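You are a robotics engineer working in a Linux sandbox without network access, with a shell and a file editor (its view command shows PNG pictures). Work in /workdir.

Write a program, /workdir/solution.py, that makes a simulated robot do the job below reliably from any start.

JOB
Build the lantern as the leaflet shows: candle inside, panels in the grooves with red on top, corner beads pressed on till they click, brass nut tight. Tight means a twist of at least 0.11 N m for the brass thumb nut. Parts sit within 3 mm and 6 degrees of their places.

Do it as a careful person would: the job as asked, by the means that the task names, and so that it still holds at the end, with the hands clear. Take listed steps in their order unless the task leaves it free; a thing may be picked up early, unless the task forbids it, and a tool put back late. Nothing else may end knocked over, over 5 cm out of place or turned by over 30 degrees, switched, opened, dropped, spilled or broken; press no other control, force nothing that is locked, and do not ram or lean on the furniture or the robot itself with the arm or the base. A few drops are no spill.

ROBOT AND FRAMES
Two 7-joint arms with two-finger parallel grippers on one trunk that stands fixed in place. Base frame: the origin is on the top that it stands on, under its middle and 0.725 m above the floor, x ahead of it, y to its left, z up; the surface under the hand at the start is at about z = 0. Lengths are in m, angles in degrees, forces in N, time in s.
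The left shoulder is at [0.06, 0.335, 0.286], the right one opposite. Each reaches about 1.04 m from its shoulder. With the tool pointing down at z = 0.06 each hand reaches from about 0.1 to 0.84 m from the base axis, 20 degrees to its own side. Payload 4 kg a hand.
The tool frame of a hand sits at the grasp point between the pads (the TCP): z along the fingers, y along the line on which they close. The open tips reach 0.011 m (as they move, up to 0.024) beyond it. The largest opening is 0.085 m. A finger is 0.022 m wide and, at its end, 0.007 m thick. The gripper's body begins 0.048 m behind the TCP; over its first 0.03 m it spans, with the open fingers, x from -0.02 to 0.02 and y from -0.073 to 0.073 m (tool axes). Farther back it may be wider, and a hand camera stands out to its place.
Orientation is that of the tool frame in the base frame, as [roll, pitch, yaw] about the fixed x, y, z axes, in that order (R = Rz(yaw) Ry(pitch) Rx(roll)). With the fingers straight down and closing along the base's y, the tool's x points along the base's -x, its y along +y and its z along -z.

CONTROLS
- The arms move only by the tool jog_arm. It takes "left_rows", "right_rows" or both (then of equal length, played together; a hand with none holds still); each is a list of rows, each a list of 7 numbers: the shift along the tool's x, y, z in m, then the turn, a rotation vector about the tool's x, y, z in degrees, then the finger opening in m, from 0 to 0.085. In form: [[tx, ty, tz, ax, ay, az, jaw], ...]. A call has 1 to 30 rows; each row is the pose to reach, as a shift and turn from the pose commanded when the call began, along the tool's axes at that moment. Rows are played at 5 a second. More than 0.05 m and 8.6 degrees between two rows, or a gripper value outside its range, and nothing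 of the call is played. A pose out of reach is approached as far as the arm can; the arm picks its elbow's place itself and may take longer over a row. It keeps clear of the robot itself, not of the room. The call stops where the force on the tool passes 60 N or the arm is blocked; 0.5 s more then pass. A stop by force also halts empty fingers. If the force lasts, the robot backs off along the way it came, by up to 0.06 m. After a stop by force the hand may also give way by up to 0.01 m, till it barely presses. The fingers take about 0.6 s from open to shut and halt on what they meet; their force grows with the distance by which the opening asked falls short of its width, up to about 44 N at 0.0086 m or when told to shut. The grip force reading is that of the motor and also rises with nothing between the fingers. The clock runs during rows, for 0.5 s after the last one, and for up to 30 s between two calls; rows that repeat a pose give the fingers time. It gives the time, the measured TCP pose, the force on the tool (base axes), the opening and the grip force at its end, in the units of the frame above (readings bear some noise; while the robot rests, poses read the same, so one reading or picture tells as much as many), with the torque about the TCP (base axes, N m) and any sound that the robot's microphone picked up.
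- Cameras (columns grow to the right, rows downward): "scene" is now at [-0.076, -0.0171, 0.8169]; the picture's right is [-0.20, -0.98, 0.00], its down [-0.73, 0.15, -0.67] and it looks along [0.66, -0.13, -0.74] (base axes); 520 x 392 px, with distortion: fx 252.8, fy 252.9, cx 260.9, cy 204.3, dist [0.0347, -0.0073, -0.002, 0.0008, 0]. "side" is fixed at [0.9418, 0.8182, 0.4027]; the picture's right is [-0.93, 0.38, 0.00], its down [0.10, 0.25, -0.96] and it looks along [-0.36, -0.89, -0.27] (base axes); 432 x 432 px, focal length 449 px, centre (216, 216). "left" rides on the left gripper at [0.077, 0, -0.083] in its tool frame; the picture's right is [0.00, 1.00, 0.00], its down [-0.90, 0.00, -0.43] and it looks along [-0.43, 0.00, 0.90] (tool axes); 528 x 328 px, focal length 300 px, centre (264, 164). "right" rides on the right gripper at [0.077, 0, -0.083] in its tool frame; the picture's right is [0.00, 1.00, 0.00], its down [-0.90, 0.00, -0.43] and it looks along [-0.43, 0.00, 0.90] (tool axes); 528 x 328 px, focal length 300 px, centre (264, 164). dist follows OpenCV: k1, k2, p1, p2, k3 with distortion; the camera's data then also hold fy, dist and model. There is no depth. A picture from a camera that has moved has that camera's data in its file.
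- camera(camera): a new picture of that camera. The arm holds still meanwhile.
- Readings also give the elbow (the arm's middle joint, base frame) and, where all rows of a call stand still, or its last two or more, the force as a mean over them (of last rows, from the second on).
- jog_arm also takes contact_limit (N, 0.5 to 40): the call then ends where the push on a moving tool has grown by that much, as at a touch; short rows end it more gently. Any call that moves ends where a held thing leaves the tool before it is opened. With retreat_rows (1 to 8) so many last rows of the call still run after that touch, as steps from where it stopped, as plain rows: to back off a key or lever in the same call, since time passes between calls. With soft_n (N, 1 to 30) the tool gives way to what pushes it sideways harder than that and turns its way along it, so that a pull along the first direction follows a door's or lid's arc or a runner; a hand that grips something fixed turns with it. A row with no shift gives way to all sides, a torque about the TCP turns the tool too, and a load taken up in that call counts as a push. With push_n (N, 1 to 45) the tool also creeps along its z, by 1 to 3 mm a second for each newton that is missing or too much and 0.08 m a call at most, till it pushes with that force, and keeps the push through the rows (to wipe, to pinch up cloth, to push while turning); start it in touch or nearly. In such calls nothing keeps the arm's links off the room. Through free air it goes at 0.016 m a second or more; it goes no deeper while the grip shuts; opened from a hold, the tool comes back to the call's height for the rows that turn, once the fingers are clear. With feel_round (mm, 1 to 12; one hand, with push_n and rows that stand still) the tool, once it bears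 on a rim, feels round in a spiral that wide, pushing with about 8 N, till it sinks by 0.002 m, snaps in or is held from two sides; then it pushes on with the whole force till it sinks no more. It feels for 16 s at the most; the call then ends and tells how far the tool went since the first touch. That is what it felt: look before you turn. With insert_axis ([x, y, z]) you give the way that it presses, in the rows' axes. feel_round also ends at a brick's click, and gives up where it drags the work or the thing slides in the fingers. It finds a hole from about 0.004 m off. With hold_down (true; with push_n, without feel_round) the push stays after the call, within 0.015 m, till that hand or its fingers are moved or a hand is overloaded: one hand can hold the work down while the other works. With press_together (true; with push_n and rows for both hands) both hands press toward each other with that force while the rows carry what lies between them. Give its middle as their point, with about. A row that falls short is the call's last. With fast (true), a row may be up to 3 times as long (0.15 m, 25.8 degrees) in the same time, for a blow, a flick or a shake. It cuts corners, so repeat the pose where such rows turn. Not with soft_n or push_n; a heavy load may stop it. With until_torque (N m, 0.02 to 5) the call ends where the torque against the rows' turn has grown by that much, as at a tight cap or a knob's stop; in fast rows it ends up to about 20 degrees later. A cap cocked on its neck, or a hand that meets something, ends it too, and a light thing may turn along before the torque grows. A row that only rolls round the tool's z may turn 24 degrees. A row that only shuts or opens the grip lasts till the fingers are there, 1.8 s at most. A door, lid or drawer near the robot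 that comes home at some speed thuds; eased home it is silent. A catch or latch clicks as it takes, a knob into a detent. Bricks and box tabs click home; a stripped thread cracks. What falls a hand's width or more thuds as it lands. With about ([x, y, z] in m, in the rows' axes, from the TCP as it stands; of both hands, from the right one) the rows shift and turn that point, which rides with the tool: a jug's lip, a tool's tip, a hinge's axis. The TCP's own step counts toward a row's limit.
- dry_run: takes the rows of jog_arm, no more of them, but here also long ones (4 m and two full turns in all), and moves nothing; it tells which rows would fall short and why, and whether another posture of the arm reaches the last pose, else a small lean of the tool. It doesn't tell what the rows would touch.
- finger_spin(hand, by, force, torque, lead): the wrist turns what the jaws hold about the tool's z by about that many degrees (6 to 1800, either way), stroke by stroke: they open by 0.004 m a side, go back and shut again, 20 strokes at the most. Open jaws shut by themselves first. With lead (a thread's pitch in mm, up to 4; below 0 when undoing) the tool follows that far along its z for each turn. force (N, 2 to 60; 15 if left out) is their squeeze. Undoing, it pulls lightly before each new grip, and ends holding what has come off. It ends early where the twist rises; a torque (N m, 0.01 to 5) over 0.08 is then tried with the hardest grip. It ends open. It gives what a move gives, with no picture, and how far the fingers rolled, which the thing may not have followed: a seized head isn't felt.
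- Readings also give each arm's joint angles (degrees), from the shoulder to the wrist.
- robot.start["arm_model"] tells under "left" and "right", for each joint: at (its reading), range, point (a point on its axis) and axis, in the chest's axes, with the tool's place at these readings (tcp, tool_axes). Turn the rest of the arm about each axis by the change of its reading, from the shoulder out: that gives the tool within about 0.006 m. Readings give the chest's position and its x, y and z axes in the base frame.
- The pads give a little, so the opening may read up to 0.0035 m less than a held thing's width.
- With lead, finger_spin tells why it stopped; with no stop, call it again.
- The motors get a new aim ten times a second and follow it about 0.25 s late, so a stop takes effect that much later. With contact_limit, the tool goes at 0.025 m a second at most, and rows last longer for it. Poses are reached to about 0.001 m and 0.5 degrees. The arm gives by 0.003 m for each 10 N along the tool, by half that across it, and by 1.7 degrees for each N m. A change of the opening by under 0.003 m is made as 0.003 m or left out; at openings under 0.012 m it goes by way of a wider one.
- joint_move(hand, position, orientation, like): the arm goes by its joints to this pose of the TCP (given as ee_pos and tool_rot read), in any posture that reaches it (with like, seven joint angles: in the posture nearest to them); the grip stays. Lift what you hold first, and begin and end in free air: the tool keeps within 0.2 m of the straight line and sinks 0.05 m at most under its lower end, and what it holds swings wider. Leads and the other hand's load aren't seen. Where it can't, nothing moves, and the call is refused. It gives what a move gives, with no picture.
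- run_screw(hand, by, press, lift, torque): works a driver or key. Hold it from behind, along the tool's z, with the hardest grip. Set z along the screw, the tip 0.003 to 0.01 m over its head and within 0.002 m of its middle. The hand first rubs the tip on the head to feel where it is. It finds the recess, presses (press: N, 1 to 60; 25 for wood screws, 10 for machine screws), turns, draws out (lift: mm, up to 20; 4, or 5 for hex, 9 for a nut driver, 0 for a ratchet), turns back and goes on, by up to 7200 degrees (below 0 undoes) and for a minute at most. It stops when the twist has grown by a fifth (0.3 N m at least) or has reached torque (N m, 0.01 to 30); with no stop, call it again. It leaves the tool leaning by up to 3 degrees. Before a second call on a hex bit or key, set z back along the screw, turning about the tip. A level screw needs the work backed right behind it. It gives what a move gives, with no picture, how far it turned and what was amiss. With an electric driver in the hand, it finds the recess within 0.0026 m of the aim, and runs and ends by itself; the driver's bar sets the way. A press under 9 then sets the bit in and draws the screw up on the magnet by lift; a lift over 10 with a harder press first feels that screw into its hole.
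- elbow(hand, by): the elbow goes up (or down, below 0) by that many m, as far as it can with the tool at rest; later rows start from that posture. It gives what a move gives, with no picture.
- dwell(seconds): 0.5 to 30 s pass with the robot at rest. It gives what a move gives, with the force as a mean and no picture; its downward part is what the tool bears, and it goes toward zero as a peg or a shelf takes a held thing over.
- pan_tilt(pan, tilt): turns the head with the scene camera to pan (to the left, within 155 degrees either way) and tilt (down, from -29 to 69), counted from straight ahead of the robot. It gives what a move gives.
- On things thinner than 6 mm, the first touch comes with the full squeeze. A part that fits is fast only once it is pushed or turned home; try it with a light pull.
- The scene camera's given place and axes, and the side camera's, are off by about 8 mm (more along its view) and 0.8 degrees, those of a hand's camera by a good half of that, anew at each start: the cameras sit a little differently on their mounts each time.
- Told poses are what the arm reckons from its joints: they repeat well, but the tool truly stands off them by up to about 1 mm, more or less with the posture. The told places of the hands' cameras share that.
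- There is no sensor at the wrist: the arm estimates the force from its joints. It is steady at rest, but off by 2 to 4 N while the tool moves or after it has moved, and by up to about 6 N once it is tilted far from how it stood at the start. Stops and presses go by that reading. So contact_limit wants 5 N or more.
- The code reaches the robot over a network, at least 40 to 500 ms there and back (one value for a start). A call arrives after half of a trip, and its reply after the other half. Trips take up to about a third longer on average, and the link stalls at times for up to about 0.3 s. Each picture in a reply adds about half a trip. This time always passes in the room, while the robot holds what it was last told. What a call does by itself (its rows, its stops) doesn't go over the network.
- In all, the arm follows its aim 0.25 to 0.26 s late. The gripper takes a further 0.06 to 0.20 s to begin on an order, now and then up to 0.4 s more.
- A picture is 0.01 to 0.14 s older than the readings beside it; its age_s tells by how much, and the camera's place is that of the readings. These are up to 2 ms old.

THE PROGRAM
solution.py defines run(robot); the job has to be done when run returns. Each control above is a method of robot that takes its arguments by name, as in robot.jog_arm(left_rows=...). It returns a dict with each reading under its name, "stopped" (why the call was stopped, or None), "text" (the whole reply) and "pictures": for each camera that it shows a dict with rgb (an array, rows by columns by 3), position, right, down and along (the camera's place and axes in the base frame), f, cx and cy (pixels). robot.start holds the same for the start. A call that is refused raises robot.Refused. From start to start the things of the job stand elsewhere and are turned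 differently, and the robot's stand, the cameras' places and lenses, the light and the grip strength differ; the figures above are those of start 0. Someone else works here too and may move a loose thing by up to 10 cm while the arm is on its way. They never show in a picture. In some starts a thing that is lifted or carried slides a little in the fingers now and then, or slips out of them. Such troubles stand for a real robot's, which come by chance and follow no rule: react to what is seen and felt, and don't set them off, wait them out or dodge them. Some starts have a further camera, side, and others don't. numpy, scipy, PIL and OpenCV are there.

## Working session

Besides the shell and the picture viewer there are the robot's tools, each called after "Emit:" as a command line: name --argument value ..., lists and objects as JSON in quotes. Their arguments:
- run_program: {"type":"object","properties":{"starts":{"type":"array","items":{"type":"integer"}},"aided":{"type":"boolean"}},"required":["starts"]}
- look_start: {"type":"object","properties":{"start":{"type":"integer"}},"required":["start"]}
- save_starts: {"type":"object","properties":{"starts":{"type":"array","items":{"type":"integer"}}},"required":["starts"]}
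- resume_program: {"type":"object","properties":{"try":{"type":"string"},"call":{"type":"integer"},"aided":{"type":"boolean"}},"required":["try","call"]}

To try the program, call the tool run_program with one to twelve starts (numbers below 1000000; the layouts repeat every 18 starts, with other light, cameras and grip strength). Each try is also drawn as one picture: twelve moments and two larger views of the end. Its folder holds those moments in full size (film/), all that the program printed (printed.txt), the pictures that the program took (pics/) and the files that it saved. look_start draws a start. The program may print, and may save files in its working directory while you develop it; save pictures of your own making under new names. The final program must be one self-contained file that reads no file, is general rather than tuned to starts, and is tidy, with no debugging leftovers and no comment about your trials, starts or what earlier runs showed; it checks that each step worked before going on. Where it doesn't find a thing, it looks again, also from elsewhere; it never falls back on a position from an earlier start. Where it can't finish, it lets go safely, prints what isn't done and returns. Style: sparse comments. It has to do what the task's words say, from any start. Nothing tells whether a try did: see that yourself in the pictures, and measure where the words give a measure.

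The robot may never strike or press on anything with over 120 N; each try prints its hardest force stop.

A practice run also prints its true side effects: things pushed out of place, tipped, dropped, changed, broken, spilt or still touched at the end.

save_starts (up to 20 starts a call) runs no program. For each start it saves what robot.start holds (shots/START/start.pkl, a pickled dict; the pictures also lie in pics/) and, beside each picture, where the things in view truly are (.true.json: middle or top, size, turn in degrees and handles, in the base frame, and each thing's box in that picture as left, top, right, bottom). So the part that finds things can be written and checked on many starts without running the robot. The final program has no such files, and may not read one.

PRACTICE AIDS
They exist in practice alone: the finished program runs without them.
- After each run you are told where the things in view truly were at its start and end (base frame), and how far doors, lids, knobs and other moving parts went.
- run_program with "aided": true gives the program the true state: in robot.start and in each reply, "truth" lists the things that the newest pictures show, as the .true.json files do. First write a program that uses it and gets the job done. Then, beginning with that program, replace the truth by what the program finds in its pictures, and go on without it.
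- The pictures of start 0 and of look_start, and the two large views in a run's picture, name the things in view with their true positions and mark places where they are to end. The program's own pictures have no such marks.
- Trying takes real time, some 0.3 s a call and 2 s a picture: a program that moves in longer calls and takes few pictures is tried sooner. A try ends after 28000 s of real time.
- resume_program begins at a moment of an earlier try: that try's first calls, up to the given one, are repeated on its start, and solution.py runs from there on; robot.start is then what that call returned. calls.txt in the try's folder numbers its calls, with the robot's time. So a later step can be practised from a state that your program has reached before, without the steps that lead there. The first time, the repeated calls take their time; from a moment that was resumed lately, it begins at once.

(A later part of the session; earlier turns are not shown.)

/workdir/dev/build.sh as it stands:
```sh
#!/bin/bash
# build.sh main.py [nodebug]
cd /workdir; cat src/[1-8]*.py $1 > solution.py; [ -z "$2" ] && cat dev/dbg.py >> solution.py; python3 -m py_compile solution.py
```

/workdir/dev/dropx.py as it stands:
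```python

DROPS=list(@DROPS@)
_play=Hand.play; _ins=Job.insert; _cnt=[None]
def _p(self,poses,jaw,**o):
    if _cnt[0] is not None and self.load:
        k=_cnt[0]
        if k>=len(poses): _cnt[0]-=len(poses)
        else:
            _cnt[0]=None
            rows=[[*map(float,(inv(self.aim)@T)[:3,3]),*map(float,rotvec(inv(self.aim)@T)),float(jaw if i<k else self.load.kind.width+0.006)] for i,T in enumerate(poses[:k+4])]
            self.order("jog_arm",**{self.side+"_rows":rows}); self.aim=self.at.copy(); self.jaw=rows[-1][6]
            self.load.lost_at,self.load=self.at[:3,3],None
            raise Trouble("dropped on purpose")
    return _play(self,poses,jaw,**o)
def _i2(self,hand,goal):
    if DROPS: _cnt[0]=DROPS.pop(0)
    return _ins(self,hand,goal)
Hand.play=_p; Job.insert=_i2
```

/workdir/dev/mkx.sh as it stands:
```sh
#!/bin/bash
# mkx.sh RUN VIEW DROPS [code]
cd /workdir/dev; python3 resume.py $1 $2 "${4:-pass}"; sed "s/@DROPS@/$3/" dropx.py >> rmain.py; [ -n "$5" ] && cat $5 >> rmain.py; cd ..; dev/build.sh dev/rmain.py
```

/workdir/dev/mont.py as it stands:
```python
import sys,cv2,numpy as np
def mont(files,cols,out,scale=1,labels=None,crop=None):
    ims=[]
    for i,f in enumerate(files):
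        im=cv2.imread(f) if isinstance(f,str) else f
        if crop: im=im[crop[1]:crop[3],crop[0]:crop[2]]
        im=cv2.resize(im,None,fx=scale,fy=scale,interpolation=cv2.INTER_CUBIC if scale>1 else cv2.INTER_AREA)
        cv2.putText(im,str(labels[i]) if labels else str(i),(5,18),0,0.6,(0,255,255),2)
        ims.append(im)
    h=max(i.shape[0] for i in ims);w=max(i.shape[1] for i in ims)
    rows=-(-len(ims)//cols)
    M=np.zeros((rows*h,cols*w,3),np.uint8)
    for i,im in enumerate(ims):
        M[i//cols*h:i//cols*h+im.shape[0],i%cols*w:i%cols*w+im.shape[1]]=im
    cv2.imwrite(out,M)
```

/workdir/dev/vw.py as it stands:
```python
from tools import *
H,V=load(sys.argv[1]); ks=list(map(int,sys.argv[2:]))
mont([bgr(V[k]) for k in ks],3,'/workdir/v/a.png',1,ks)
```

Emit:
resume_program --try "021_start57" --call 229

```text
start 57: the program ran to its end; ended at 592 s after 7 calls; force stops 0; side effects: none; picture: runs/029_start57/film.png
truly, at the start (base frame, m): battery candle middle [0.573, 0.153, 0.04], turned 142.0 degrees; grooved post middle [0.585, 0.205, 0.083], turned 90.0 degrees; grooved post middle [0.585, 0.265, 0.083], turned 90.0 degrees; grooved post middle [0.585, 0.325, 0.083], turned 90.0 degrees; grooved post middle [0.585, 0.385, 0.083], turned 90.0 degrees; red and blue panel middle [0.445, 0.214, 0.063], turned 180.0 degrees; red and blue panel middle [0.445, 0.27, 0.063], turned 180.0 degrees; red and blue panel middle [0.445, 0.326, 0.063], turned 180.0 degrees; red and blue panel middle [0.445, 0.382, 0.063], turned 180.0 degrees; top frame middle [0.436, -0.146, 0.04], turned 5.0 degrees; lantern roof middle [0.424, -0.334, 0.029], turned -134.0 degrees; red corner bead middle [0.563, -0.085, 0.019], turned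 -114.0 degrees; red corner bead middle [0.623, -0.017, 0.019], turned -48.0 degrees; red corner bead middle [0.63, -0.307, 0.019], turned 108.0 degrees; red corner bead middle [0.617, -0.392, 0.019], turned -10.0 degrees; brass thumb nut middle [0.52, -0.383, 0.024], turned 71.0 degrees
truly, at the end (base frame, m): battery candle middle [0.5, 0.015, 0.056], turned 80.0 degrees; grooved post middle [0.552, 0.067, 0.085], turned 180.0 degrees; grooved post middle [0.552, -0.037, 0.085], turned 180.0 degrees; grooved post middle [0.448, -0.037, 0.085], turned 180.0 degrees; grooved post middle [0.448, 0.067, 0.085], turned 90.0 degrees; red and blue panel middle [0.445, 0.213, 0.063], turned 180.0 degrees; red and blue panel middle [0.445, 0.269, 0.063], turned 180.0 degrees; red and blue panel middle [0.445, 0.325, 0.063], turned 180.0 degrees; red and blue panel middle [0.445, 0.381, 0.063], turned 180.0 degrees; top frame middle [0.436, -0.146, 0.04], turned 5.0 degrees; lantern roof middle [0.424, -0.334, 0.029], turned -134.0 degrees; red corner bead middle [0.563, -0.085, 0.019], turned -114.0 degrees; red corner bead middle [0.623, -0.017, 0.019], turned -48.0 degrees; red corner bead middle [0.63, -0.307, 0.019], turned 108.0 degrees; red corner bead middle [0.617, -0.392, 0.019], turned -11.0 degrees; brass thumb nut middle [0.52, -0.383, 0.024], turned 71.0 degrees
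```

```bash
cd /workdir/dev; ./mkx.sh 021_start57 51 "[8]" "job.todo=job.todo[:2]"
```

```text
view 51 is call 229 -> resume at call 228
```

Emit:
resume_program --try "021_start57" --call 229

```text
start 57: the program ran to its end; ended at 946 s after 195 calls; force stops 0; side effects: none; picture: runs/030_start57/film.png
truly, at the start (base frame, m): battery candle middle [0.573, 0.153, 0.04], turned 142.0 degrees; grooved post middle [0.585, 0.205, 0.083], turned 90.0 degrees; grooved post middle [0.585, 0.265, 0.083], turned 90.0 degrees; grooved post middle [0.585, 0.325, 0.083], turned 90.0 degrees; grooved post middle [0.585, 0.385, 0.083], turned 90.0 degrees; red and blue panel middle [0.445, 0.214, 0.063], turned 180.0 degrees; red and blue panel middle [0.445, 0.27, 0.063], turned 180.0 degrees; red and blue panel middle [0.445, 0.326, 0.063], turned 180.0 degrees; red and blue panel middle [0.445, 0.382, 0.063], turned 180.0 degrees; top frame middle [0.436, -0.146, 0.04], turned 5.0 degrees; lantern roof middle [0.424, -0.334, 0.029], turned -134.0 degrees; red corner bead middle [0.563, -0.085, 0.019], turned -114.0 degrees; red corner bead middle [0.623, -0.017, 0.019], turned -48.0 degrees; red corner bead middle [0.63, -0.307, 0.019], turned 108.0 degrees; red corner bead middle [0.617, -0.392, 0.019], turned -10.0 degrees; brass thumb nut middle [0.52, -0.383, 0.024], turned 71.0 degrees
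truly, at the end (base frame, m): battery candle middle [0.501, 0.015, 0.056], turned 80.0 degrees; grooved post middle [0.552, 0.067, 0.085], turned -180.0 degrees; grooved post middle [0.552, -0.037, 0.085], turned 180.0 degrees; grooved post middle [0.448, -0.037, 0.085], turned 180.0 degrees; grooved post middle [0.448, 0.067, 0.085], turned 89.0 degrees; red and blue panel middle [0.443, 0.215, 0.055], turned 93.0 degrees; red and blue panel middle [0.499, -0.037, 0.079], turned 180.0 degrees; red and blue panel middle [0.445, 0.325, 0.063], turned 180.0 degrees; red and blue panel middle [0.445, 0.381, 0.063], turned 180.0 degrees; top frame middle [0.436, -0.146, 0.04], turned 5.0 degrees; lantern roof middle [0.424, -0.334, 0.029], turned -134.0 degrees; red corner bead middle [0.563, -0.085, 0.019], turned -114.0 degrees; red corner bead middle [0.623, -0.017, 0.019], turned -48.0 degrees; red corner bead middle [0.63, -0.307, 0.019], turned 108.0 degrees; red corner bead middle [0.617, -0.392, 0.019], turned -11.0 degrees; brass thumb nut middle [0.52, -0.383, 0.024], turned 71.0 degrees
dropped on purpose; looking again
the panel is not gripped right; looking again
the panel is not gripped right; looking again
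the panel is not gripped right; looking again
no grasp reaches the panel; looking again
```

```bash
cd /workdir; cut -c1-230 runs/030_start57/trace.txt | grep -v "check" | sed -n 15,220p
```

```text
  .16 1 t602.1 l at [444.9,212.5,85.3] [-178.5,-0.4,-0.6] F[1.4,1.9,-1.0] o16.7 j[16,31,-3,112,5,37,-22] sw2 ez0.65  
  .17 1 t603.4 l at [445.0,212.8,85.4] [-178.4,-0.4,-0.5] F[1.4,2.5,-1.1] o2.7 j[16,31,-3,112,5,37,-22] sw2 ez0.65  
#17 v4 move panel left True True 0.2
  .18 3 t604.8 l at [445.5,212.4,114.1] [-178.5,-0.5,-0.6] F[-0.7,1.4,-0.9] o2.7 j[16,28,-3,111,5,42,-22] sw2 ez0.66  
  .19 12 t608.1 l at [497.7,-37.5,286.4] [-179.6,-0.8,-0.6] F[0.0,2.0,-0.8] o9.9 j[37,38,-7,57,5,85,-42] sw6 ez0.62 ['heard: thud'] 
dropped on purpose; looking again
  .20 2 t609.4 l at [497.6,-37.8,287.0] [-179.7,-0.8,-0.7] F[0.0,1.8,0.5] o22.1 j[37,38,-7,57,5,85,-42] sw6 ez0.62  
  .21 4 t610.8 l at [497.4,-37.5,336.9] [-179.8,-0.8,-0.7] F[-0.2,2.5,-0.5] o22.1 j[38,38,-7,48,5,94,-42] sw7 ez0.62  
  .22 3 t612.2 l at [519.5,-74.8,311.2] [179.6,-19.8,0.1] F[0.6,4.0,-0.3] o84.7 j[48,32,-2,65,17,70,-53] sw2 ez0.64  
  .24 5 t614.2 l at [399.6,15.3,310.9] [179.6,-25.0,0.0] F[0.5,1.3,0.8] o84.7 j[55,11,-2,99,25,58,-67] sw1 ez0.70  
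  .26 5 t616.2 l at [520.2,105.5,309.6] [179.7,-19.8,0.3] F[0.6,0.3,0.0] o84.7 j[34,16,3,90,11,57,-36] sw-0 ez0.69  
#27 v7 base 0.792 324 [-0.1  0.5] -0.036
#27 v7 landed 0.004
#27 v7 fallen panel 0.848 [481.7 153.7  23. ] 77.482
  .28 10 t623.1 l at [500.0,499.3,327.6] [179.7,0.1,-0.2] F[0.2,1.4,0.1] o84.7 j[-12,22,14,75,-6,84,26] sw-6 ez0.67  
  .29 18 t628.3 r at [481.8,152.2,123.4] [179.9,0.0,38.1] F[0.2,-0.1,-0.3] o85.3 j[51,54,5,54,-4,72,-8] sw3 ez0.53  
  .31 9 t631.8 r at [482.0,152.4,122.4] [-179.9,0.1,111.4] F[-1.5,0.3,0.8] o85.3 j[45,55,-10,53,8,72,58] sw-10 ez0.53  
  .32 2 t633.0 r at [481.5,152.1,122.2] [180.0,0.1,127.9] F[0.2,0.0,1.0] o85.3 j[44,55,-13,53,12,72,73] sw-13 ez0.53  
  .34 8 t635.6 r at [481.9,152.1,122.6] [179.9,0.0,-172.1] F[-0.8,-1.1,-1.1] o85.3 j[39,57,-26,53,23,74,128] sw-24 ez0.52  
#35 v10 seen panel 0.79 [480.5 152.9  21.8] 77.919 [0.83, 0.84, 0.73]
  .36 elbow t642.0 r at [481.9,152.5,122.1] [180.0,0.0,-172.1] F[0.3,1.3,-2.7] o85.3 j[41,56,-19,53,16,73,131] sw-18 ez0.52 ['right hand out of reach,approached as far as the arm can: row 1'] {'hand': 'right', 'by': 0.3}
  .37 9 t644.6 r at [436.7,159.7,121.4] [-179.9,-0.1,115.8] F[1.0,1.3,-1.1] o19.7 j[51,51,-3,61,2,68,62] sw-4 ez0.55  
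  .38 11 t647.5 r at [417.5,162.1,55.1] [145.3,-11.8,87.1] F[0.4,-1.0,1.0] o19.7 j[90,52,35,100,15,13,-2] sw26 ez0.54  
#39 v11 seen panel 0.67 [480.6 152.9  21.9] 77.667 [0.85, 0.84, 0.69, 0.34]
  .40 4 t649.4 r at [426.2,164.5,42.3] [145.3,-12.3,87.2] F[-0.4,-0.6,1.5] o19.7 j[89,54,35,99,14,11,-2] sw26 ez0.53  {'contact_limit': 7}
  .41 1 t650.2 r at [427.8,164.7,40.1] [145.4,-12.3,87.2] F[-1.2,-0.3,1.6] o19.7 j[88,54,35,99,14,11,-2] sw26 ez0.53  
  .42 1 t651.1 r at [428.7,165.5,41.0] [145.4,-12.3,87.1] F[-0.5,0.2,-0.4] o19.7 j[88,54,34,99,15,11,-2] sw26 ez0.53  
  .43 1 t652.0 r at [428.6,165.6,41.1] [145.3,-12.3,87.2] F[-0.4,0.2,-0.2] o19.7 j[88,54,34,99,15,11,-2] sw26 ez0.53  
  .44 23 t657.5 r at [476.8,148.3,112.3] [145.4,-12.3,87.2] F[0.2,2.0,-0.6] o19.7 j[80,45,30,96,18,17,5] sw20 ez0.58  {'contact_limit': 10}
  .45 1 t658.7 r at [476.5,148.5,112.1] [144.8,-12.3,87.3] F[0.4,-0.6,-1.6] o0.0 j[81,46,31,97,18,17,5] sw21 ez0.58  
the panel is not gripped right; looking again
  .46 2 t660.2 r at [476.6,148.5,112.1] [144.8,-12.3,87.3] F[0.5,-0.6,-1.7] o11.9 j[81,46,31,97,18,17,5] sw21 ez0.58  
  .47 4 t661.7 r at [476.4,148.2,161.3] [144.9,-12.3,87.3] F[0.2,-1.6,-0.1] o11.9 j[80,40,30,95,18,24,8] sw18 ez0.61  
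  .48 17 t665.8 r at [514.3,-45.6,311.4] [175.2,-18.9,11.9] F[-1.6,2.0,-0.2] o85.3 j[65,23,39,84,-4,61,-18] sw17 ez0.67  
  .49 2 t667.6 r at [520.8,-74.9,309.0] [179.9,-19.8,-0.1] F[0.0,-1.2,0.8] o85.3 j[64,21,42,88,-6,58,-25] sw17 ez0.68  
  .51 5 t669.6 r at [400.3,15.0,309.5] [-179.9,-25.1,-0.3] F[3.1,0.0,2.1] o85.3 j[92,17,45,96,9,56,-55] sw15 ez0.69  
  .53 5 t671.6 r at [521.0,104.7,308.0] [179.7,-20.0,0.2] F[-1.6,-1.5,1.5] o85.3 j[68,38,36,60,-9,72,-39] sw24 ez0.61  
#54 v14 base 0.742 331 [0.5 0.5] 0.087
  .55 elbow t673.5 r at [520.8,105.0,308.8] [-180.0,-20.0,0.0] F[-1.1,1.5,-0.1] o85.3 j[65,38,30,59,-4,72,-42] sw19 ez0.62 ['right hand out of reach,approached as far as the arm can: row 1'] {'hand': 'right', 'by': 0.3}
  .56 9 t676.1 r at [481.1,153.3,122.3] [-180.0,0.1,38.2] F[-1.1,-0.4,1.0] o85.3 j[54,55,13,54,-11,72,-5] sw9 ez0.53  
  .58 9 t678.9 r at [481.6,153.0,122.6] [180.0,0.1,111.8] F[0.9,-0.2,1.6] o85.3 j[48,55,-2,54,2,72,62] sw-4 ez0.53  
  .59 2 t680.0 r at [481.1,153.4,121.9] [179.9,0.1,128.1] F[0.0,1.2,-0.5] o85.3 j[46,55,-6,54,5,72,76] sw-7 ez0.53  
  .61 8 t682.6 r at [481.0,153.4,122.4] [179.9,0.0,-171.4] F[1.6,-1.1,-1.6] o85.3 j[42,56,-18,53,15,73,132] sw-17 ez0.52  
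#62 v17 seen panel 0.83 [491.1 149.6  21.9] 79.573 [0.86, 0.88, 0.76]
  .63 9 t690.6 r at [446.9,152.5,137.3] [179.9,-0.1,118.6] F[-0.2,0.1,-0.1] o20.1 j[50,50,-4,60,3,70,66] sw-4 ez0.56  
  .64 13 t693.9 r at [427.8,151.6,54.4] [146.0,-10.4,83.1] F[0.3,-0.6,1.8] o20.1 j[87,52,32,98,19,18,-7] sw24 ez0.54  
#65 v18 seen panel 0.74 [491.3 149.7  22.7] 78.911 [0.88, 0.9, 0.58, 0.58]
  .66 4 t695.8 r at [436.0,152.4,45.1] [146.2,-10.9,83.1] F[-0.1,1.7,0.5] o20.1 j[86,53,32,97,18,16,-7] sw24 ez0.53  {'contact_limit': 7}
  .67 1 t696.6 r at [437.2,153.0,42.4] [146.2,-10.9,83.1] F[-1.5,-0.3,0.5] o20.1 j[86,54,32,97,18,16,-7] sw24 ez0.53  
  .68 1 t697.6 r at [437.2,152.9,42.3] [146.1,-10.9,83.1] F[-1.6,-0.3,0.5] o20.1 j[86,54,32,97,18,16,-7] sw24 ez0.53  
  .69 23 t702.8 r at [487.6,132.4,110.0] [146.2,-10.9,83.1] F[-0.3,2.2,-0.5] o20.1 j[77,45,28,95,21,22,1] sw19 ez0.58  {'contact_limit': 10}
  .70 1 t704.1 r at [487.3,133.4,110.4] [146.2,-10.9,83.1] F[-0.8,0.1,0.7] o0.0 j[77,45,28,94,21,22,1] sw19 ez0.58  
the panel is not gripped right; looking again
  .71 2 t705.4 r at [487.3,132.8,110.6] [146.2,-10.9,83.0] F[-1.0,-0.4,0.2] o11.9 j[77,45,28,95,21,22,1] sw19 ez0.58  
  .72 4 t706.9 r at [487.3,132.6,160.3] [146.2,-11.0,83.1] F[-0.8,-2.1,1.2] o11.9 j[76,40,26,92,21,28,4] sw16 ez0.61  
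  .73 17 t711.0 r at [518.3,-60.6,309.4] [177.8,-19.4,6.1] F[-1.5,-0.1,0.6] o84.7 j[62,22,37,86,-4,59,-22] sw15 ez0.67  
  .74 1 t711.9 r at [520.6,-75.0,308.6] [-180.0,-20.1,0.1] F[-1.4,0.8,0.4] o84.7 j[62,20,38,88,-4,57,-26] sw15 ez0.68  
  .76 5 t714.0 r at [400.8,14.6,309.3] [180.0,-24.9,-0.1] F[1.4,0.1,1.2] o84.7 j[89,17,40,95,10,56,-56] sw13 ez0.69  
  .78 5 t716.1 r at [520.5,105.1,308.0] [179.9,-19.8,0.0] F[-0.6,0.1,-0.3] o84.7 j[66,38,33,59,-7,72,-40] sw22 ez0.61  
#79 v21 base 0.734 334 [0.3 0.7] 0.137
  .80 elbow t718.1 r at [520.7,105.0,308.7] [-180.0,-19.9,0.0] F[0.2,-0.7,-0.9] o84.7 j[62,37,24,59,0,72,-44] sw15 ez0.62 ['right hand out of reach,approached as far as the arm can: row 1'] {'hand': 'right', 'by': 0.3}
  .81 8 t720.6 r at [492.0,150.0,123.2] [179.9,0.3,34.6] F[-0.9,0.2,0.1] o84.7 j[51,55,9,52,-8,74,-9] sw6 ez0.52  
  .83 9 t723.4 r at [492.1,149.8,122.7] [180.0,-0.1,108.5] F[-1.1,0.7,1.3] o84.7 j[45,56,-8,52,6,73,57] sw-8 ez0.52  
  .84 2 t724.5 r at [492.5,149.1,122.9] [179.9,-0.1,124.6] F[-2.2,1.5,-1.2] o84.7 j[44,56,-11,52,9,73,72] sw-11 ez0.52  
  .86 8 t727.0 r at [492.1,149.4,123.2] [180.0,0.1,-175.4] F[0.5,0.6,0.3] o84.7 j[40,57,-22,52,19,74,127] sw-21 ez0.52  
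#87 v24 seen panel 0.84 [502.7 142.8  21.1] 79.399 [0.86, 0.88, 0.81]
  .88 elbow t732.5 r at [492.3,150.3,122.9] [-179.9,0.1,-175.6] F[1.1,-1.5,0.5] o84.7 j[43,56,-12,52,10,73,131] sw-12 ez0.52 ['right hand out of reach,approached as far as the arm can: row 1'] {'hand': 'right', 'by': 0.3}
  .89 9 t735.0 r at [456.8,155.4,113.3] [-179.7,0.0,112.2] F[2.0,0.8,-0.5] o19.7 j[52,53,4,59,-3,69,64] sw1 ez0.54  
  .90 11 t738.0 r at [441.2,158.9,56.4] [146.2,-10.7,83.6] F[-1.1,-0.1,-0.2] o19.7 j[87,53,36,96,6,18,6] sw27 ez0.53  
#91 v25 seen panel 0.71 [502.7 142.9  22.2] 78.879 [0.85, 0.73, 0.7, 0.58]
  .92 4 t740.0 r at [450.3,160.0,44.2] [146.3,-11.1,83.6] F[-0.8,0.5,2.0] o19.7 j[86,55,35,95,6,16,6] sw27 ez0.53  {'contact_limit': 7}
  .93 1 t741.0 r at [451.7,160.1,42.4] [146.3,-11.1,83.6] F[0.6,0.3,2.7] o19.7 j[86,55,35,95,6,16,6] sw27 ez0.52  
  .94 23 t746.2 r at [500.6,141.1,112.4] [146.3,-11.1,83.6] F[-1.2,0.4,-0.7] o19.7 j[78,47,32,92,9,22,13] sw22 ez0.57  {'contact_limit': 10}
  .95 1 t747.5 r at [500.7,141.1,112.3] [146.3,-11.1,83.6] F[-1.3,0.4,-0.8] o0.0 j[78,47,32,92,9,22,13] sw22 ez0.57  
the panel is not gripped right; looking again
  .96 2 t748.8 r at [500.7,141.1,112.3] [146.3,-11.1,83.6] F[-1.0,0.4,-1.5] o11.9 j[78,47,32,92,9,22,13] sw22 ez0.57  
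  .97 4 t750.3 r at [500.4,141.0,161.7] [146.4,-11.1,83.6] F[-1.0,-0.4,0.4] o11.9 j[78,42,32,90,10,28,15] sw20 ez0.60  
  .98 elbow t752.3 r at [501.2,140.7,162.8] [146.4,-11.1,83.6] F[-2.1,-0.4,-0.3] o11.9 j[65,40,11,89,37,33,-6] sw6 ez0.61 ['right hand out of reach,approached as far as the arm can: row 1'] {'hand': 'right', 'by': 0.3}
  .99 17 t756.4 r at [519.5,-59.4,310.6] [177.5,-19.4,6.3] F[0.1,1.6,0.7] o84.7 j[48,20,15,85,7,60,-31] sw5 ez0.68  
  .100 1 t757.3 r at [520.2,-75.4,308.4] [179.8,-20.1,0.1] F[-0.8,1.4,-0.8] o84.7 j[47,19,16,88,7,58,-35] sw6 ez0.68  
  .102 5 t759.2 r at [400.1,14.7,308.2] [-179.8,-25.3,-0.2] F[0.8,0.0,0.0] o84.7 j[69,14,13,95,21,58,-66] sw3 ez0.69  
  .104 5 t761.1 r at [520.9,104.6,307.8] [179.7,-19.9,0.0] F[-1.3,-0.5,1.6] o84.7 j[56,36,11,59,9,72,-50] sw6 ez0.62  
#105 v28 base 0.78 325 [-0.3  0.7] 0.038
  .106 15 t765.5 r at [500.6,-500.8,328.4] [-179.8,-0.2,0.1] F[0.8,0.3,-2.1] o84.7 j[-6,23,24,75,-9,84,30] sw11 ez0.67  
  .107 11 t769.1 l at [502.5,142.7,123.6] [180.0,0.5,38.9] F[-1.5,1.5,0.0] o84.7 j[31,35,14,95,-10,52,-52] sw-7 ez0.63  
  .109 9 t772.6 l at [502.0,142.8,123.8] [179.7,0.0,-34.5] F[-0.5,2.4,0.5] o84.7 j[19,35,-6,95,4,51,8] sw4 ez0.63  
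  .110 2 t773.7 l at [502.0,142.8,123.3] [179.8,0.0,-51.0] F[1.0,2.2,-0.8] o84.7 j[16,35,-11,95,8,51,22] sw7 ez0.63  
  .112 9 t776.5 l at [502.0,142.0,123.7] [179.9,0.2,20.1] F[0.1,2.8,-0.8] o84.7 j[28,34,8,95,-6,51,-37] sw-4 ez0.63  
  .113 9 t779.0 l at [501.8,141.7,123.6] [-179.7,0.5,91.2] F[-0.3,1.3,0.0] o84.7 j[40,36,27,96,-20,53,-96] sw-16 ez0.62  
  .114 1 t779.9 l at [502.2,141.7,123.9] [-179.9,0.1,98.8] F[-1.7,2.1,-0.6] o84.7 j[42,36,29,96,-21,54,-103] sw-17 ez0.62  
#115 v31 seen panel 0.88 [511.5 143.4  21.2] 90.518 [0.92, 0.86, 0.88]
  .116 14 t789.4 l at [501.2,390.3,327.7] [-180.0,0.4,30.2] F[-0.7,0.0,0.7] o84.7 j[10,20,26,80,-9,82,-14] sw-10 ez0.68  
  .117 4 t790.9 l at [500.4,500.1,327.7] [179.5,0.2,0.0] F[-1.8,2.0,1.2] o84.7 j[-8,23,22,75,-9,84,29] sw-10 ez0.67  
  .118 18 t796.1 r at [522.5,150.2,158.7] [-179.8,-1.1,36.4] F[-1.0,1.1,-0.1] o84.7 j[48,56,5,43,-4,80,-8] sw2 ez0.52  
  .120 9 t798.9 r at [515.4,144.6,131.1] [-179.8,-0.4,104.1] F[0.3,-0.2,1.0] o84.7 j[44,57,-7,47,6,76,56] sw-8 ez0.52  
  .121 3 t800.2 r at [512.6,143.1,121.3] [-179.9,-0.1,126.9] F[1.8,1.5,1.3] o84.7 j[42,58,-11,48,10,75,76] sw-12 ez0.51  
  .123 8 t803.5 r at [504.5,142.1,140.0] [-179.9,0.1,-173.5] F[1.0,0.5,1.0] o84.7 j[38,57,-24,49,20,77,130] sw-22 ez0.52  
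#124 v34 seen panel 0.82 [511.6 143.8  21.9] 91.416 [0.89, 0.83, 0.76]
  .125 elbow t809.8 r at [504.1,142.1,139.6] [-179.9,0.1,-173.5] F[0.7,-1.6,0.6] o84.7 j[41,56,-17,49,14,76,133] sw-16 ez0.52 ['right hand out of reach,approached as far as the arm can: row 1'] {'hand': 'right', 'by': 0.3}
  .126 9 t812.3 r at [466.5,139.8,141.5] [-179.9,0.0,114.3] F[1.4,2.0,-0.2] o20.4 j[48,51,-3,58,2,71,64] sw-4 ez0.55  
  .127 10 t815.1 r at [450.0,138.2,64.9] [148.0,1.3,81.8] F[0.1,-0.4,0.4] o20.4 j[80,53,27,85,16,38,5] sw20 ez0.54  
#128 v35 seen panel 0.78 [511.4 143.5  22.5] 90.368 [0.78, 0.8, 0.75, 0.81]
  .129 4 t817.0 r at [458.2,136.4,52.3] [148.2,0.4,81.3] F[-1.7,-0.6,0.2] o20.4 j[79,54,27,86,16,35,4] sw20 ez0.53  {'contact_limit': 7}
  .130 1 t817.8 r at [459.6,136.4,49.7] [148.2,0.4,81.3] F[0.5,0.5,-0.2] o20.4 j[79,54,26,85,16,35,4] sw20 ez0.53  
  .131 20 t822.5 r at [509.0,129.0,102.9] [148.2,0.4,81.4] F[-2.3,1.5,-0.1] o20.4 j[72,50,24,80,17,40,11] sw18 ez0.55  {'contact_limit': 10}
  .132 1 t823.6 r at [507.6,129.9,103.8] [148.2,0.8,82.1] F[-3.2,-0.8,2.5] o4.1 j[72,50,24,80,17,41,12] sw17 ez0.55  
#132 v35 move panel right False False 21.9
  .133 3 t824.9 r at [494.1,131.3,127.3] [148.2,0.4,81.4] F[2.0,0.3,-1.5] o3.1 j[74,48,24,80,17,43,11] sw17 ez0.57  
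  .134 23 t830.4 r at [464.3,184.8,285.9] [176.8,0.5,150.9] F[0.1,1.0,1.0] o2.7 j[52,51,-1,32,1,94,99] sw-4 ez0.55  
  .135 11 t833.4 r at [459.8,216.4,165.5] [179.9,-0.1,179.5] F[-1.3,-1.7,0.0] o2.7 j[52,60,-6,34,5,86,124] sw-9 ez0.50  
  .136 2 t834.5 r at [459.8,216.7,163.8] [179.9,-0.1,179.5] F[0.0,0.2,2.2] o2.7 j[52,60,-6,34,5,86,124] sw-8 ez0.50  
  .137 1 t835.3 r at [459.8,216.7,163.9] [179.9,-0.1,179.5] F[0.1,0.3,2.4] o2.7 j[52,60,-6,34,5,86,124] sw-8 ez0.50  
  .138 1 t836.2 r at [460.6,215.9,164.2] [179.9,-0.1,179.5] F[-0.6,-2.0,0.6] o2.7 j[52,60,-6,34,5,86,124] sw-8 ez0.50  
  .139 1 t837.1 r at [460.5,215.9,164.3] [179.9,-0.1,179.5] F[-0.5,-2.0,0.6] o2.7 j[52,60,-6,34,5,86,124] sw-8 ez0.50  
  .140 29 t843.0 r at [460.4,216.0,120.1] [179.8,-0.1,179.5] F[-0.1,0.7,1.3] o2.7 j[52,61,-7,40,6,79,124] sw-8 ez0.49 ['stopped in row 26 (right hand): touch'] {'contact_limit': 6.5}
#140 v35 left rack 0 5.855
  .141 2 t844.5 r at [460.4,216.0,119.9] [179.9,-0.1,179.5] F[0.1,0.7,0.6] o20.1 j[52,61,-7,40,6,79,124] sw-8 ez0.49  
  .142 2 t845.5 r at [460.4,215.6,143.1] [179.8,0.0,179.5] F[-0.3,0.3,0.3] o20.1 j[52,60,-7,38,6,82,124] sw-8 ez0.49  
  .143 3 t847.0 r at [442.8,213.3,161.2] [179.0,1.7,-160.7] F[0.7,-0.1,-0.1] o84.7 j[51,56,-11,45,9,78,140] sw-11 ez0.52  
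  .145 9 t849.8 r at [442.4,213.0,161.8] [178.1,-0.1,134.4] F[0.5,-0.1,-0.5] o84.7 j[55,55,0,45,0,78,80] sw-2 ez0.53  
  .147 9 t852.6 r at [441.9,213.8,160.9] [179.0,0.2,64.4] F[-0.3,1.7,0.6] o84.7 j[60,57,15,41,-12,82,14] sw11 ez0.51  
  .148 9 t855.1 r at [442.4,213.3,161.7] [-179.9,0.4,-5.6] F[-0.4,1.3,0.0] o84.7 j[62,58,25,41,-22,84,-52] sw20 ez0.51  
  .149 elbow t856.4 r at [442.3,213.4,161.9] [-179.9,0.4,-5.4] F[0.8,-0.2,-1.2] o84.7 j[60,57,16,41,-14,83,-54] sw12 ez0.51 ['right hand out of reach,approached as far as the arm can: row 1'] {'hand': 'right', 'by': 0.3}
  .150 9 t858.9 r at [442.5,213.0,161.4] [-178.3,1.3,-75.8] F[-0.4,0.9,-0.3] o84.7 j[64,56,28,47,-24,80,-120] sw23 ez0.52  
#151 v38 seen panel 0.62 [451.3 214.1  48.8] 0.729 [0.61, 0.64, 0.63]
no grasp reaches the panel; looking again
  .152 2 t864.7 r at [442.2,213.3,161.7] [-178.3,1.3,-75.6] F[0.3,0.0,0.2] o84.7 j[65,56,28,47,-24,80,-120] sw23 ez0.52  
  .153 4 t866.2 r at [442.6,213.4,211.8] [-178.2,1.3,-75.6] F[0.1,1.2,-1.7] o84.7 j[63,55,29,40,-23,87,-121] sw22 ez0.53  
  .154 elbow t867.8 r at [442.4,213.6,211.3] [-178.3,1.2,-75.6] F[0.9,-0.5,-0.9] o84.7 j[63,55,27,40,-22,87,-122] sw21 ez0.53 ['right hand out of reach,approached as far as the arm can: row 1'] {'hand': 'right', 'by': 0.3}
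  .155 15 t871.5 r at [512.3,-53.3,310.8] [-179.8,-18.3,-5.8] F[-0.3,2.4,0.5] o84.7 j[52,21,20,83,5,63,-42] sw8 ez0.68  
  .156 1 t873.1 r at [520.4,-74.4,310.9] [179.7,-20.1,0.0] F[-1.0,0.2,0.1] o84.7 j[49,19,19,87,6,58,-35] sw7 ez0.68  
  .158 5 t875.0 r at [400.2,15.1,309.9] [179.8,-25.1,-0.1] F[0.7,0.5,0.2] o84.7 j[73,15,18,95,19,58,-64] sw5 ez0.69  
  .160 5 t877.0 r at [520.4,105.2,309.4] [179.5,-20.2,0.0] F[0.6,0.1,0.3] o84.7 j[58,36,16,59,6,72,-48] sw9 ez0.62  
#161 v41 base 0.757 325 [-0.1  0.4] 0.18
  .162 15 t881.3 r at [499.8,-500.0,331.7] [180.0,-0.2,0.1] F[-0.1,-0.7,0.2] o84.7 j[-4,23,27,75,-10,84,30] sw12 ez0.67  
  .163 8 t884.3 l at [442.3,275.5,153.8] [179.4,-0.2,-44.2] F[-0.3,2.0,1.4] o84.7 j[11,22,5,111,-3,48,40] sw-1 ez0.68  
  .165 9 t887.1 l at [442.3,266.5,153.3] [179.8,0.2,29.8] F[-0.9,3.8,1.5] o84.7 j[27,23,24,112,-12,48,-26] sw-9 ez0.67  
  .166 2 t888.2 l at [442.1,264.8,154.0] [-179.9,0.5,46.0] F[0.0,2.4,-2.0] o84.7 j[30,23,28,111,-14,49,-40] sw-11 ez0.67  
#167 v43 seen panel 0.89 [446.2 268.8  63.7] 1.56 [0.87, 0.93]
  .168 6 t891.0 l at [447.4,267.3,154.3] [-178.8,0.1,-0.8] F[-0.3,3.7,-0.1] o17.3 j[22,23,16,110,-7,48,-2] sw-6 ez0.67  
#169 v44 seen panel 0.9 [446.2 268.8  63.7] 1.575 [0.86, 0.93, 0.94]
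  .170 17 t895.5 l at [446.3,267.3,88.3] [-178.9,0.2,-0.6] F[-1.9,1.1,-0.5] o17.3 j[20,30,14,115,-10,37,0] sw-6 ez0.65  {'contact_limit': 7}
  .171 1 t896.4 l at [447.0,267.4,84.6] [-178.8,0.2,-0.6] F[-1.1,0.9,1.1] o17.3 j[20,30,14,115,-10,36,0] sw-6 ez0.65  
  .172 1 t898.0 l at [445.3,267.6,85.7] [-178.9,0.1,-0.6] F[-0.5,2.7,1.9] o17.3 j[20,30,14,115,-10,36,0] sw-6 ez0.65  
  .173 1 t898.9 l at [445.3,267.7,85.4] [-178.9,0.1,-0.6] F[-0.8,2.8,2.0] o17.3 j[20,30,14,115,-10,36,0] sw-6 ez0.65  
  .174 1 t899.8 l at [445.4,268.6,85.6] [-178.9,0.1,-0.6] F[-0.1,1.7,1.2] o17.3 j[20,30,14,115,-10,36,1] sw-6 ez0.65  
  .175 1 t901.1 l at [445.4,269.1,85.6] [-178.7,0.1,-0.5] F[-0.3,3.4,1.1] o3.1 j[20,30,14,115,-9,36,0] sw-6 ez0.65  
#175 v44 move panel left True True 0.1
  .176 3 t902.3 l at [446.2,268.9,114.1] [-178.9,0.1,-0.6] F[-0.9,1.9,-0.1] o2.7 j[20,27,14,113,-8,41,0] sw-6 ez0.66  
  .177 14 t906.1 l at [501.6,-36.0,254.2] [179.6,0.4,-0.2] F[-0.7,3.4,0.2] o2.7 j[44,39,11,61,-8,81,-34] sw-6 ez0.61  
  .178 1 t907.0 l at [501.3,-42.4,253.7] [179.6,0.5,-0.3] F[0.8,3.2,0.7] o2.7 j[45,40,11,60,-8,82,-35] sw-6 ez0.61  
  .179 30 t913.7 l at [501.1,-42.3,211.6] [179.5,0.1,-0.2] F[-3.2,3.6,2.7] o2.7 j[45,40,11,65,-8,74,-35] sw-6 ez0.61  {'contact_limit': 6.5}
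  .180 3 t915.3 l at [501.4,-42.8,211.6] [179.4,0.0,-0.3] F[-3.3,3.6,1.3] o2.7 j[45,40,10,66,-8,74,-35] sw-6 ez0.61 ['stopped in row 3 (left hand): touch'] {'contact_limit': 6.5}
#180 v44 perch 0.667
  .181 2 t916.6 l at [495.9,-37.0,219.0] [-179.8,-3.1,-0.8] F[-1.9,1.9,0.5] o2.7 j[47,38,12,70,-5,71,-36] sw-7 ez0.62  
  .182 1 t917.5 l at [496.1,-36.9,218.6] [-179.8,-3.0,-0.8] F[-2.1,2.0,0.2] o2.7 j[47,38,12,70,-5,71,-36] sw-6 ez0.62  
  .183 1 t918.4 l at [496.1,-36.9,218.7] [-179.8,-3.0,-0.8] F[-2.1,2.0,0.4] o2.7 j[47,38,12,70,-5,71,-36] sw-6 ez0.62  
  .184 1 t919.2 l at [496.8,-36.7,218.8] [-179.8,-3.0,-0.8] F[-1.7,3.6,0.5] o2.7 j[47,38,12,69,-5,71,-36] sw-7 ez0.62  
  .185 26 t925.1 l at [501.1,-37.4,201.5] [-179.6,0.6,-0.6] F[0.7,0.5,-0.2] o2.7 j[45,41,10,66,-7,74,-34] sw-6 ez0.60  {'contact_limit': 6.5}
  .186 24 t930.6 l at [500.2,-37.5,107.4] [-179.6,0.6,-0.6] F[0.3,2.3,1.2] o2.7 j[45,47,9,74,-8,61,-34] sw-6 ez0.57  {'contact_limit': 8}
  .187 8 t932.9 l at [500.1,-37.7,101.7] [-179.6,0.4,-0.6] F[-1.6,3.0,5.5] o2.7 j[45,47,9,74,-8,60,-34] sw-6 ez0.57  {'contact_limit': 6.5}
#187 v44 left panel 0.1
  .188 2 t934.1 l at [499.7,-37.6,99.7] [-179.5,0.9,-0.6] F[-0.5,3.5,0.1] o16.7 j[44,47,9,74,-8,60,-34] sw-6 ez0.57  
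  .189 5 t935.8 l at [500.2,-36.9,169.5] [-179.7,0.7,-0.6] F[-0.3,1.9,-0.4] o16.7 j[44,43,10,69,-7,69,-34] sw-6 ez0.60  
  .190 6 t937.7 l at [500.3,-37.2,187.6] [-179.5,0.1,44.7] F[-1.2,3.1,2.0] o84.7 j[50,42,20,68,-14,72,-75] sw-14 ez0.60  
  .192 9 t940.6 l at [501.2,-37.7,187.5] [-179.8,0.4,-29.4] F[-1.4,0.7,0.1] o85.3 j[42,42,4,68,-2,71,-9] sw-2 ez0.60  
  .193 2 t941.7 l at [500.5,-37.4,188.1] [179.7,0.5,-45.6] F[-0.5,2.4,0.5] o84.7 j[39,42,0,67,0,72,6] sw2 ez0.60  
#194 v46 seen panel 0.89 [500.3 -37.9  79.6] 0.154 [0.92, 0.9]
#194 v46 placed panel [ 0.1 -0.6  0.6] [-0.  -0.6  0.6] 0.511
  .195 16 t946.0 l at [501.4,499.6,332.1] [179.9,0.4,-0.3] F[-0.7,3.7,0.1] o85.3 j[-9,23,19,74,-7,85,28] sw-9 ez0.67  
```

```bash
cd /workdir/dev; python3 vw.py 030_start57 8 9 10 11 34 35 36 37 38; sed -n 1,80p tools.py
```

```text
import sys,glob,pickle,os
sys.path.insert(0,'/workdir/dev')
from mont import mont
for _f in sorted(glob.glob('/workdir/src/[1-8]*.py')): exec(compile(open(_f).read(),_f,'exec'))
np.set_printoptions(precision=2,suppress=True,linewidth=200)
class FH:
    def __init__(s): s.offset=np.zeros(3); s.lever=np.zeros(3); s.bias=np.zeros(3); s.mount=MOUNT.copy(); s.opening=0.085
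def load_old(f):
    H={'left':FH(),'right':FH()}; log=pickle.load(open(f,'rb')); V=[]
    for h in H:
        d=[e['o'][h+'_ee_pos']-View(e['cam'],H[h]).tool[:3,3] for e in log if e['side']==h]
        if d: H[h].offset=np.mean(d,0)
    for e in log:
        h=H[e['side']]; h.opening=e['o'][e['side']+'_opening']; v=View(e['cam'],h); v.tag=e['tag']; v.side=e['side']; V.append(v)
    return H,V
def draw(view,terms,s=3,crop=None,pad=25,col=(0,255,0)):
    im=cv2.resize(view.rgb[:,:,::-1],None,fx=s,fy=s,interpolation=cv2.INTER_CUBIC); U=[]
    for t in terms:
        sh,T=t[:2]
        P,N,rim=outline(view,sh,T,spacing=3); P=P[view.shows(apply(T,P),t[2] if len(t)>2 else ())]; uv=view.project(apply(T,P)); U.append(uv)
        for q in uv: cv2.circle(im,tuple(np.round(((q+.5)*s-.5)*16).astype(int)),14,col,-1,cv2.LINE_AA,4)
    if crop=='auto':
        U=np.vstack(U); crop=(*np.maximum(U.min(0)-pad,0).astype(int),*(U.max(0)+pad).astype(int)) if len(U) else None
    if crop is not None: im=im[crop[1]*s:crop[3]*s,crop[0]*s:crop[2]*s]
    return np.ascontiguousarray(im)
def scan(make,p,terms,keys,step=0.3,reach=2,rounds=3):
    """coordinate fit of shape parameters; terms(shape)->[(view,shape,T,others)]"""
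    def cost(q):
        sh=make(q); c=[];w=[]
        for v,s,T,o in terms(sh):
            P,N,rim=outline(v,s,T,spacing=2); k=v.shows(apply(T,P),o); P,N,rim=P[k],N[k],rim[k]; uv=v.project(apply(T,P))
            off,tr=find_edges(v,s,uv,N,rim,reach); c.append(tr*np.exp(-.5*(off/.8)**2))
        c=np.concatenate(c); return c.mean()
    for r in range(rounds):
        for k in keys:
            ds=np.array([-2,-1,0,1,2])*step; cs=[cost({**p,k:p[k]+d}) for d in ds]
            a=np.polyfit(ds,cs,2); d=np.clip(-a[1]/2/a[0],ds[0],ds[-1]) if a[0]<0 else ds[np.argmax(cs)]
            p[k]=round(float(p[k]+d),2)
    return cost(p)
def load(run):
    f=run if run.endswith('.pkl') else glob.glob(f'/workdir/runs/{run}*/log.pkl')[0]
    log=pickle.load(open(f,'rb')); H={'left':FH(),'right':FH()}; V=[]
    for e in log:
        v=View.__new__(View); v.rgb=e['rgb'] if e['rgb'].ndim==3 else cv2.imdecode(e['rgb'],1); v.img=cv2.GaussianBlur(v.rgb.astype(np.float32),(0,0),0.6); v.f=e['f']; v.centre=e['centre']; v.size=np.array(v.rgb.shape[1::-1])
        v.hand=H[e['side']]; v.hand.mount=e['mount']; v.opening=e['opening']; v.told=e['told'] if 'told' in e else e['tool']; v.hand.offset=e.get('offset',np.zeros(3)); v.hand.mat=e.get('mat'); v.hand.lever=e.get('lever',np.zeros(3)); v.reading=e['at'][:3,3]+e.get('bias',0); v.hand.bias=e.get('bias',np.zeros(3)); v.side=e['side']; v.t=e['t']; v.e=e; V.append(v)
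    return H,V
def bgr(v): return v.rgb[:,:,::-1].copy()
def note(*a): print(*a)
KINDS={k.name:k for k in KIT}; KINDS['base']=BASE
def things_at(v):
    out=[]
    for n,T,g in v.e['things']:
        k=KINDS.get(n) or (RACKS[POST] if T[0,3]>v.e['base'][0,3] else RACKS[PANEL]); t=Thing(k,T); t.group=g; out.append(t)
    return out
```

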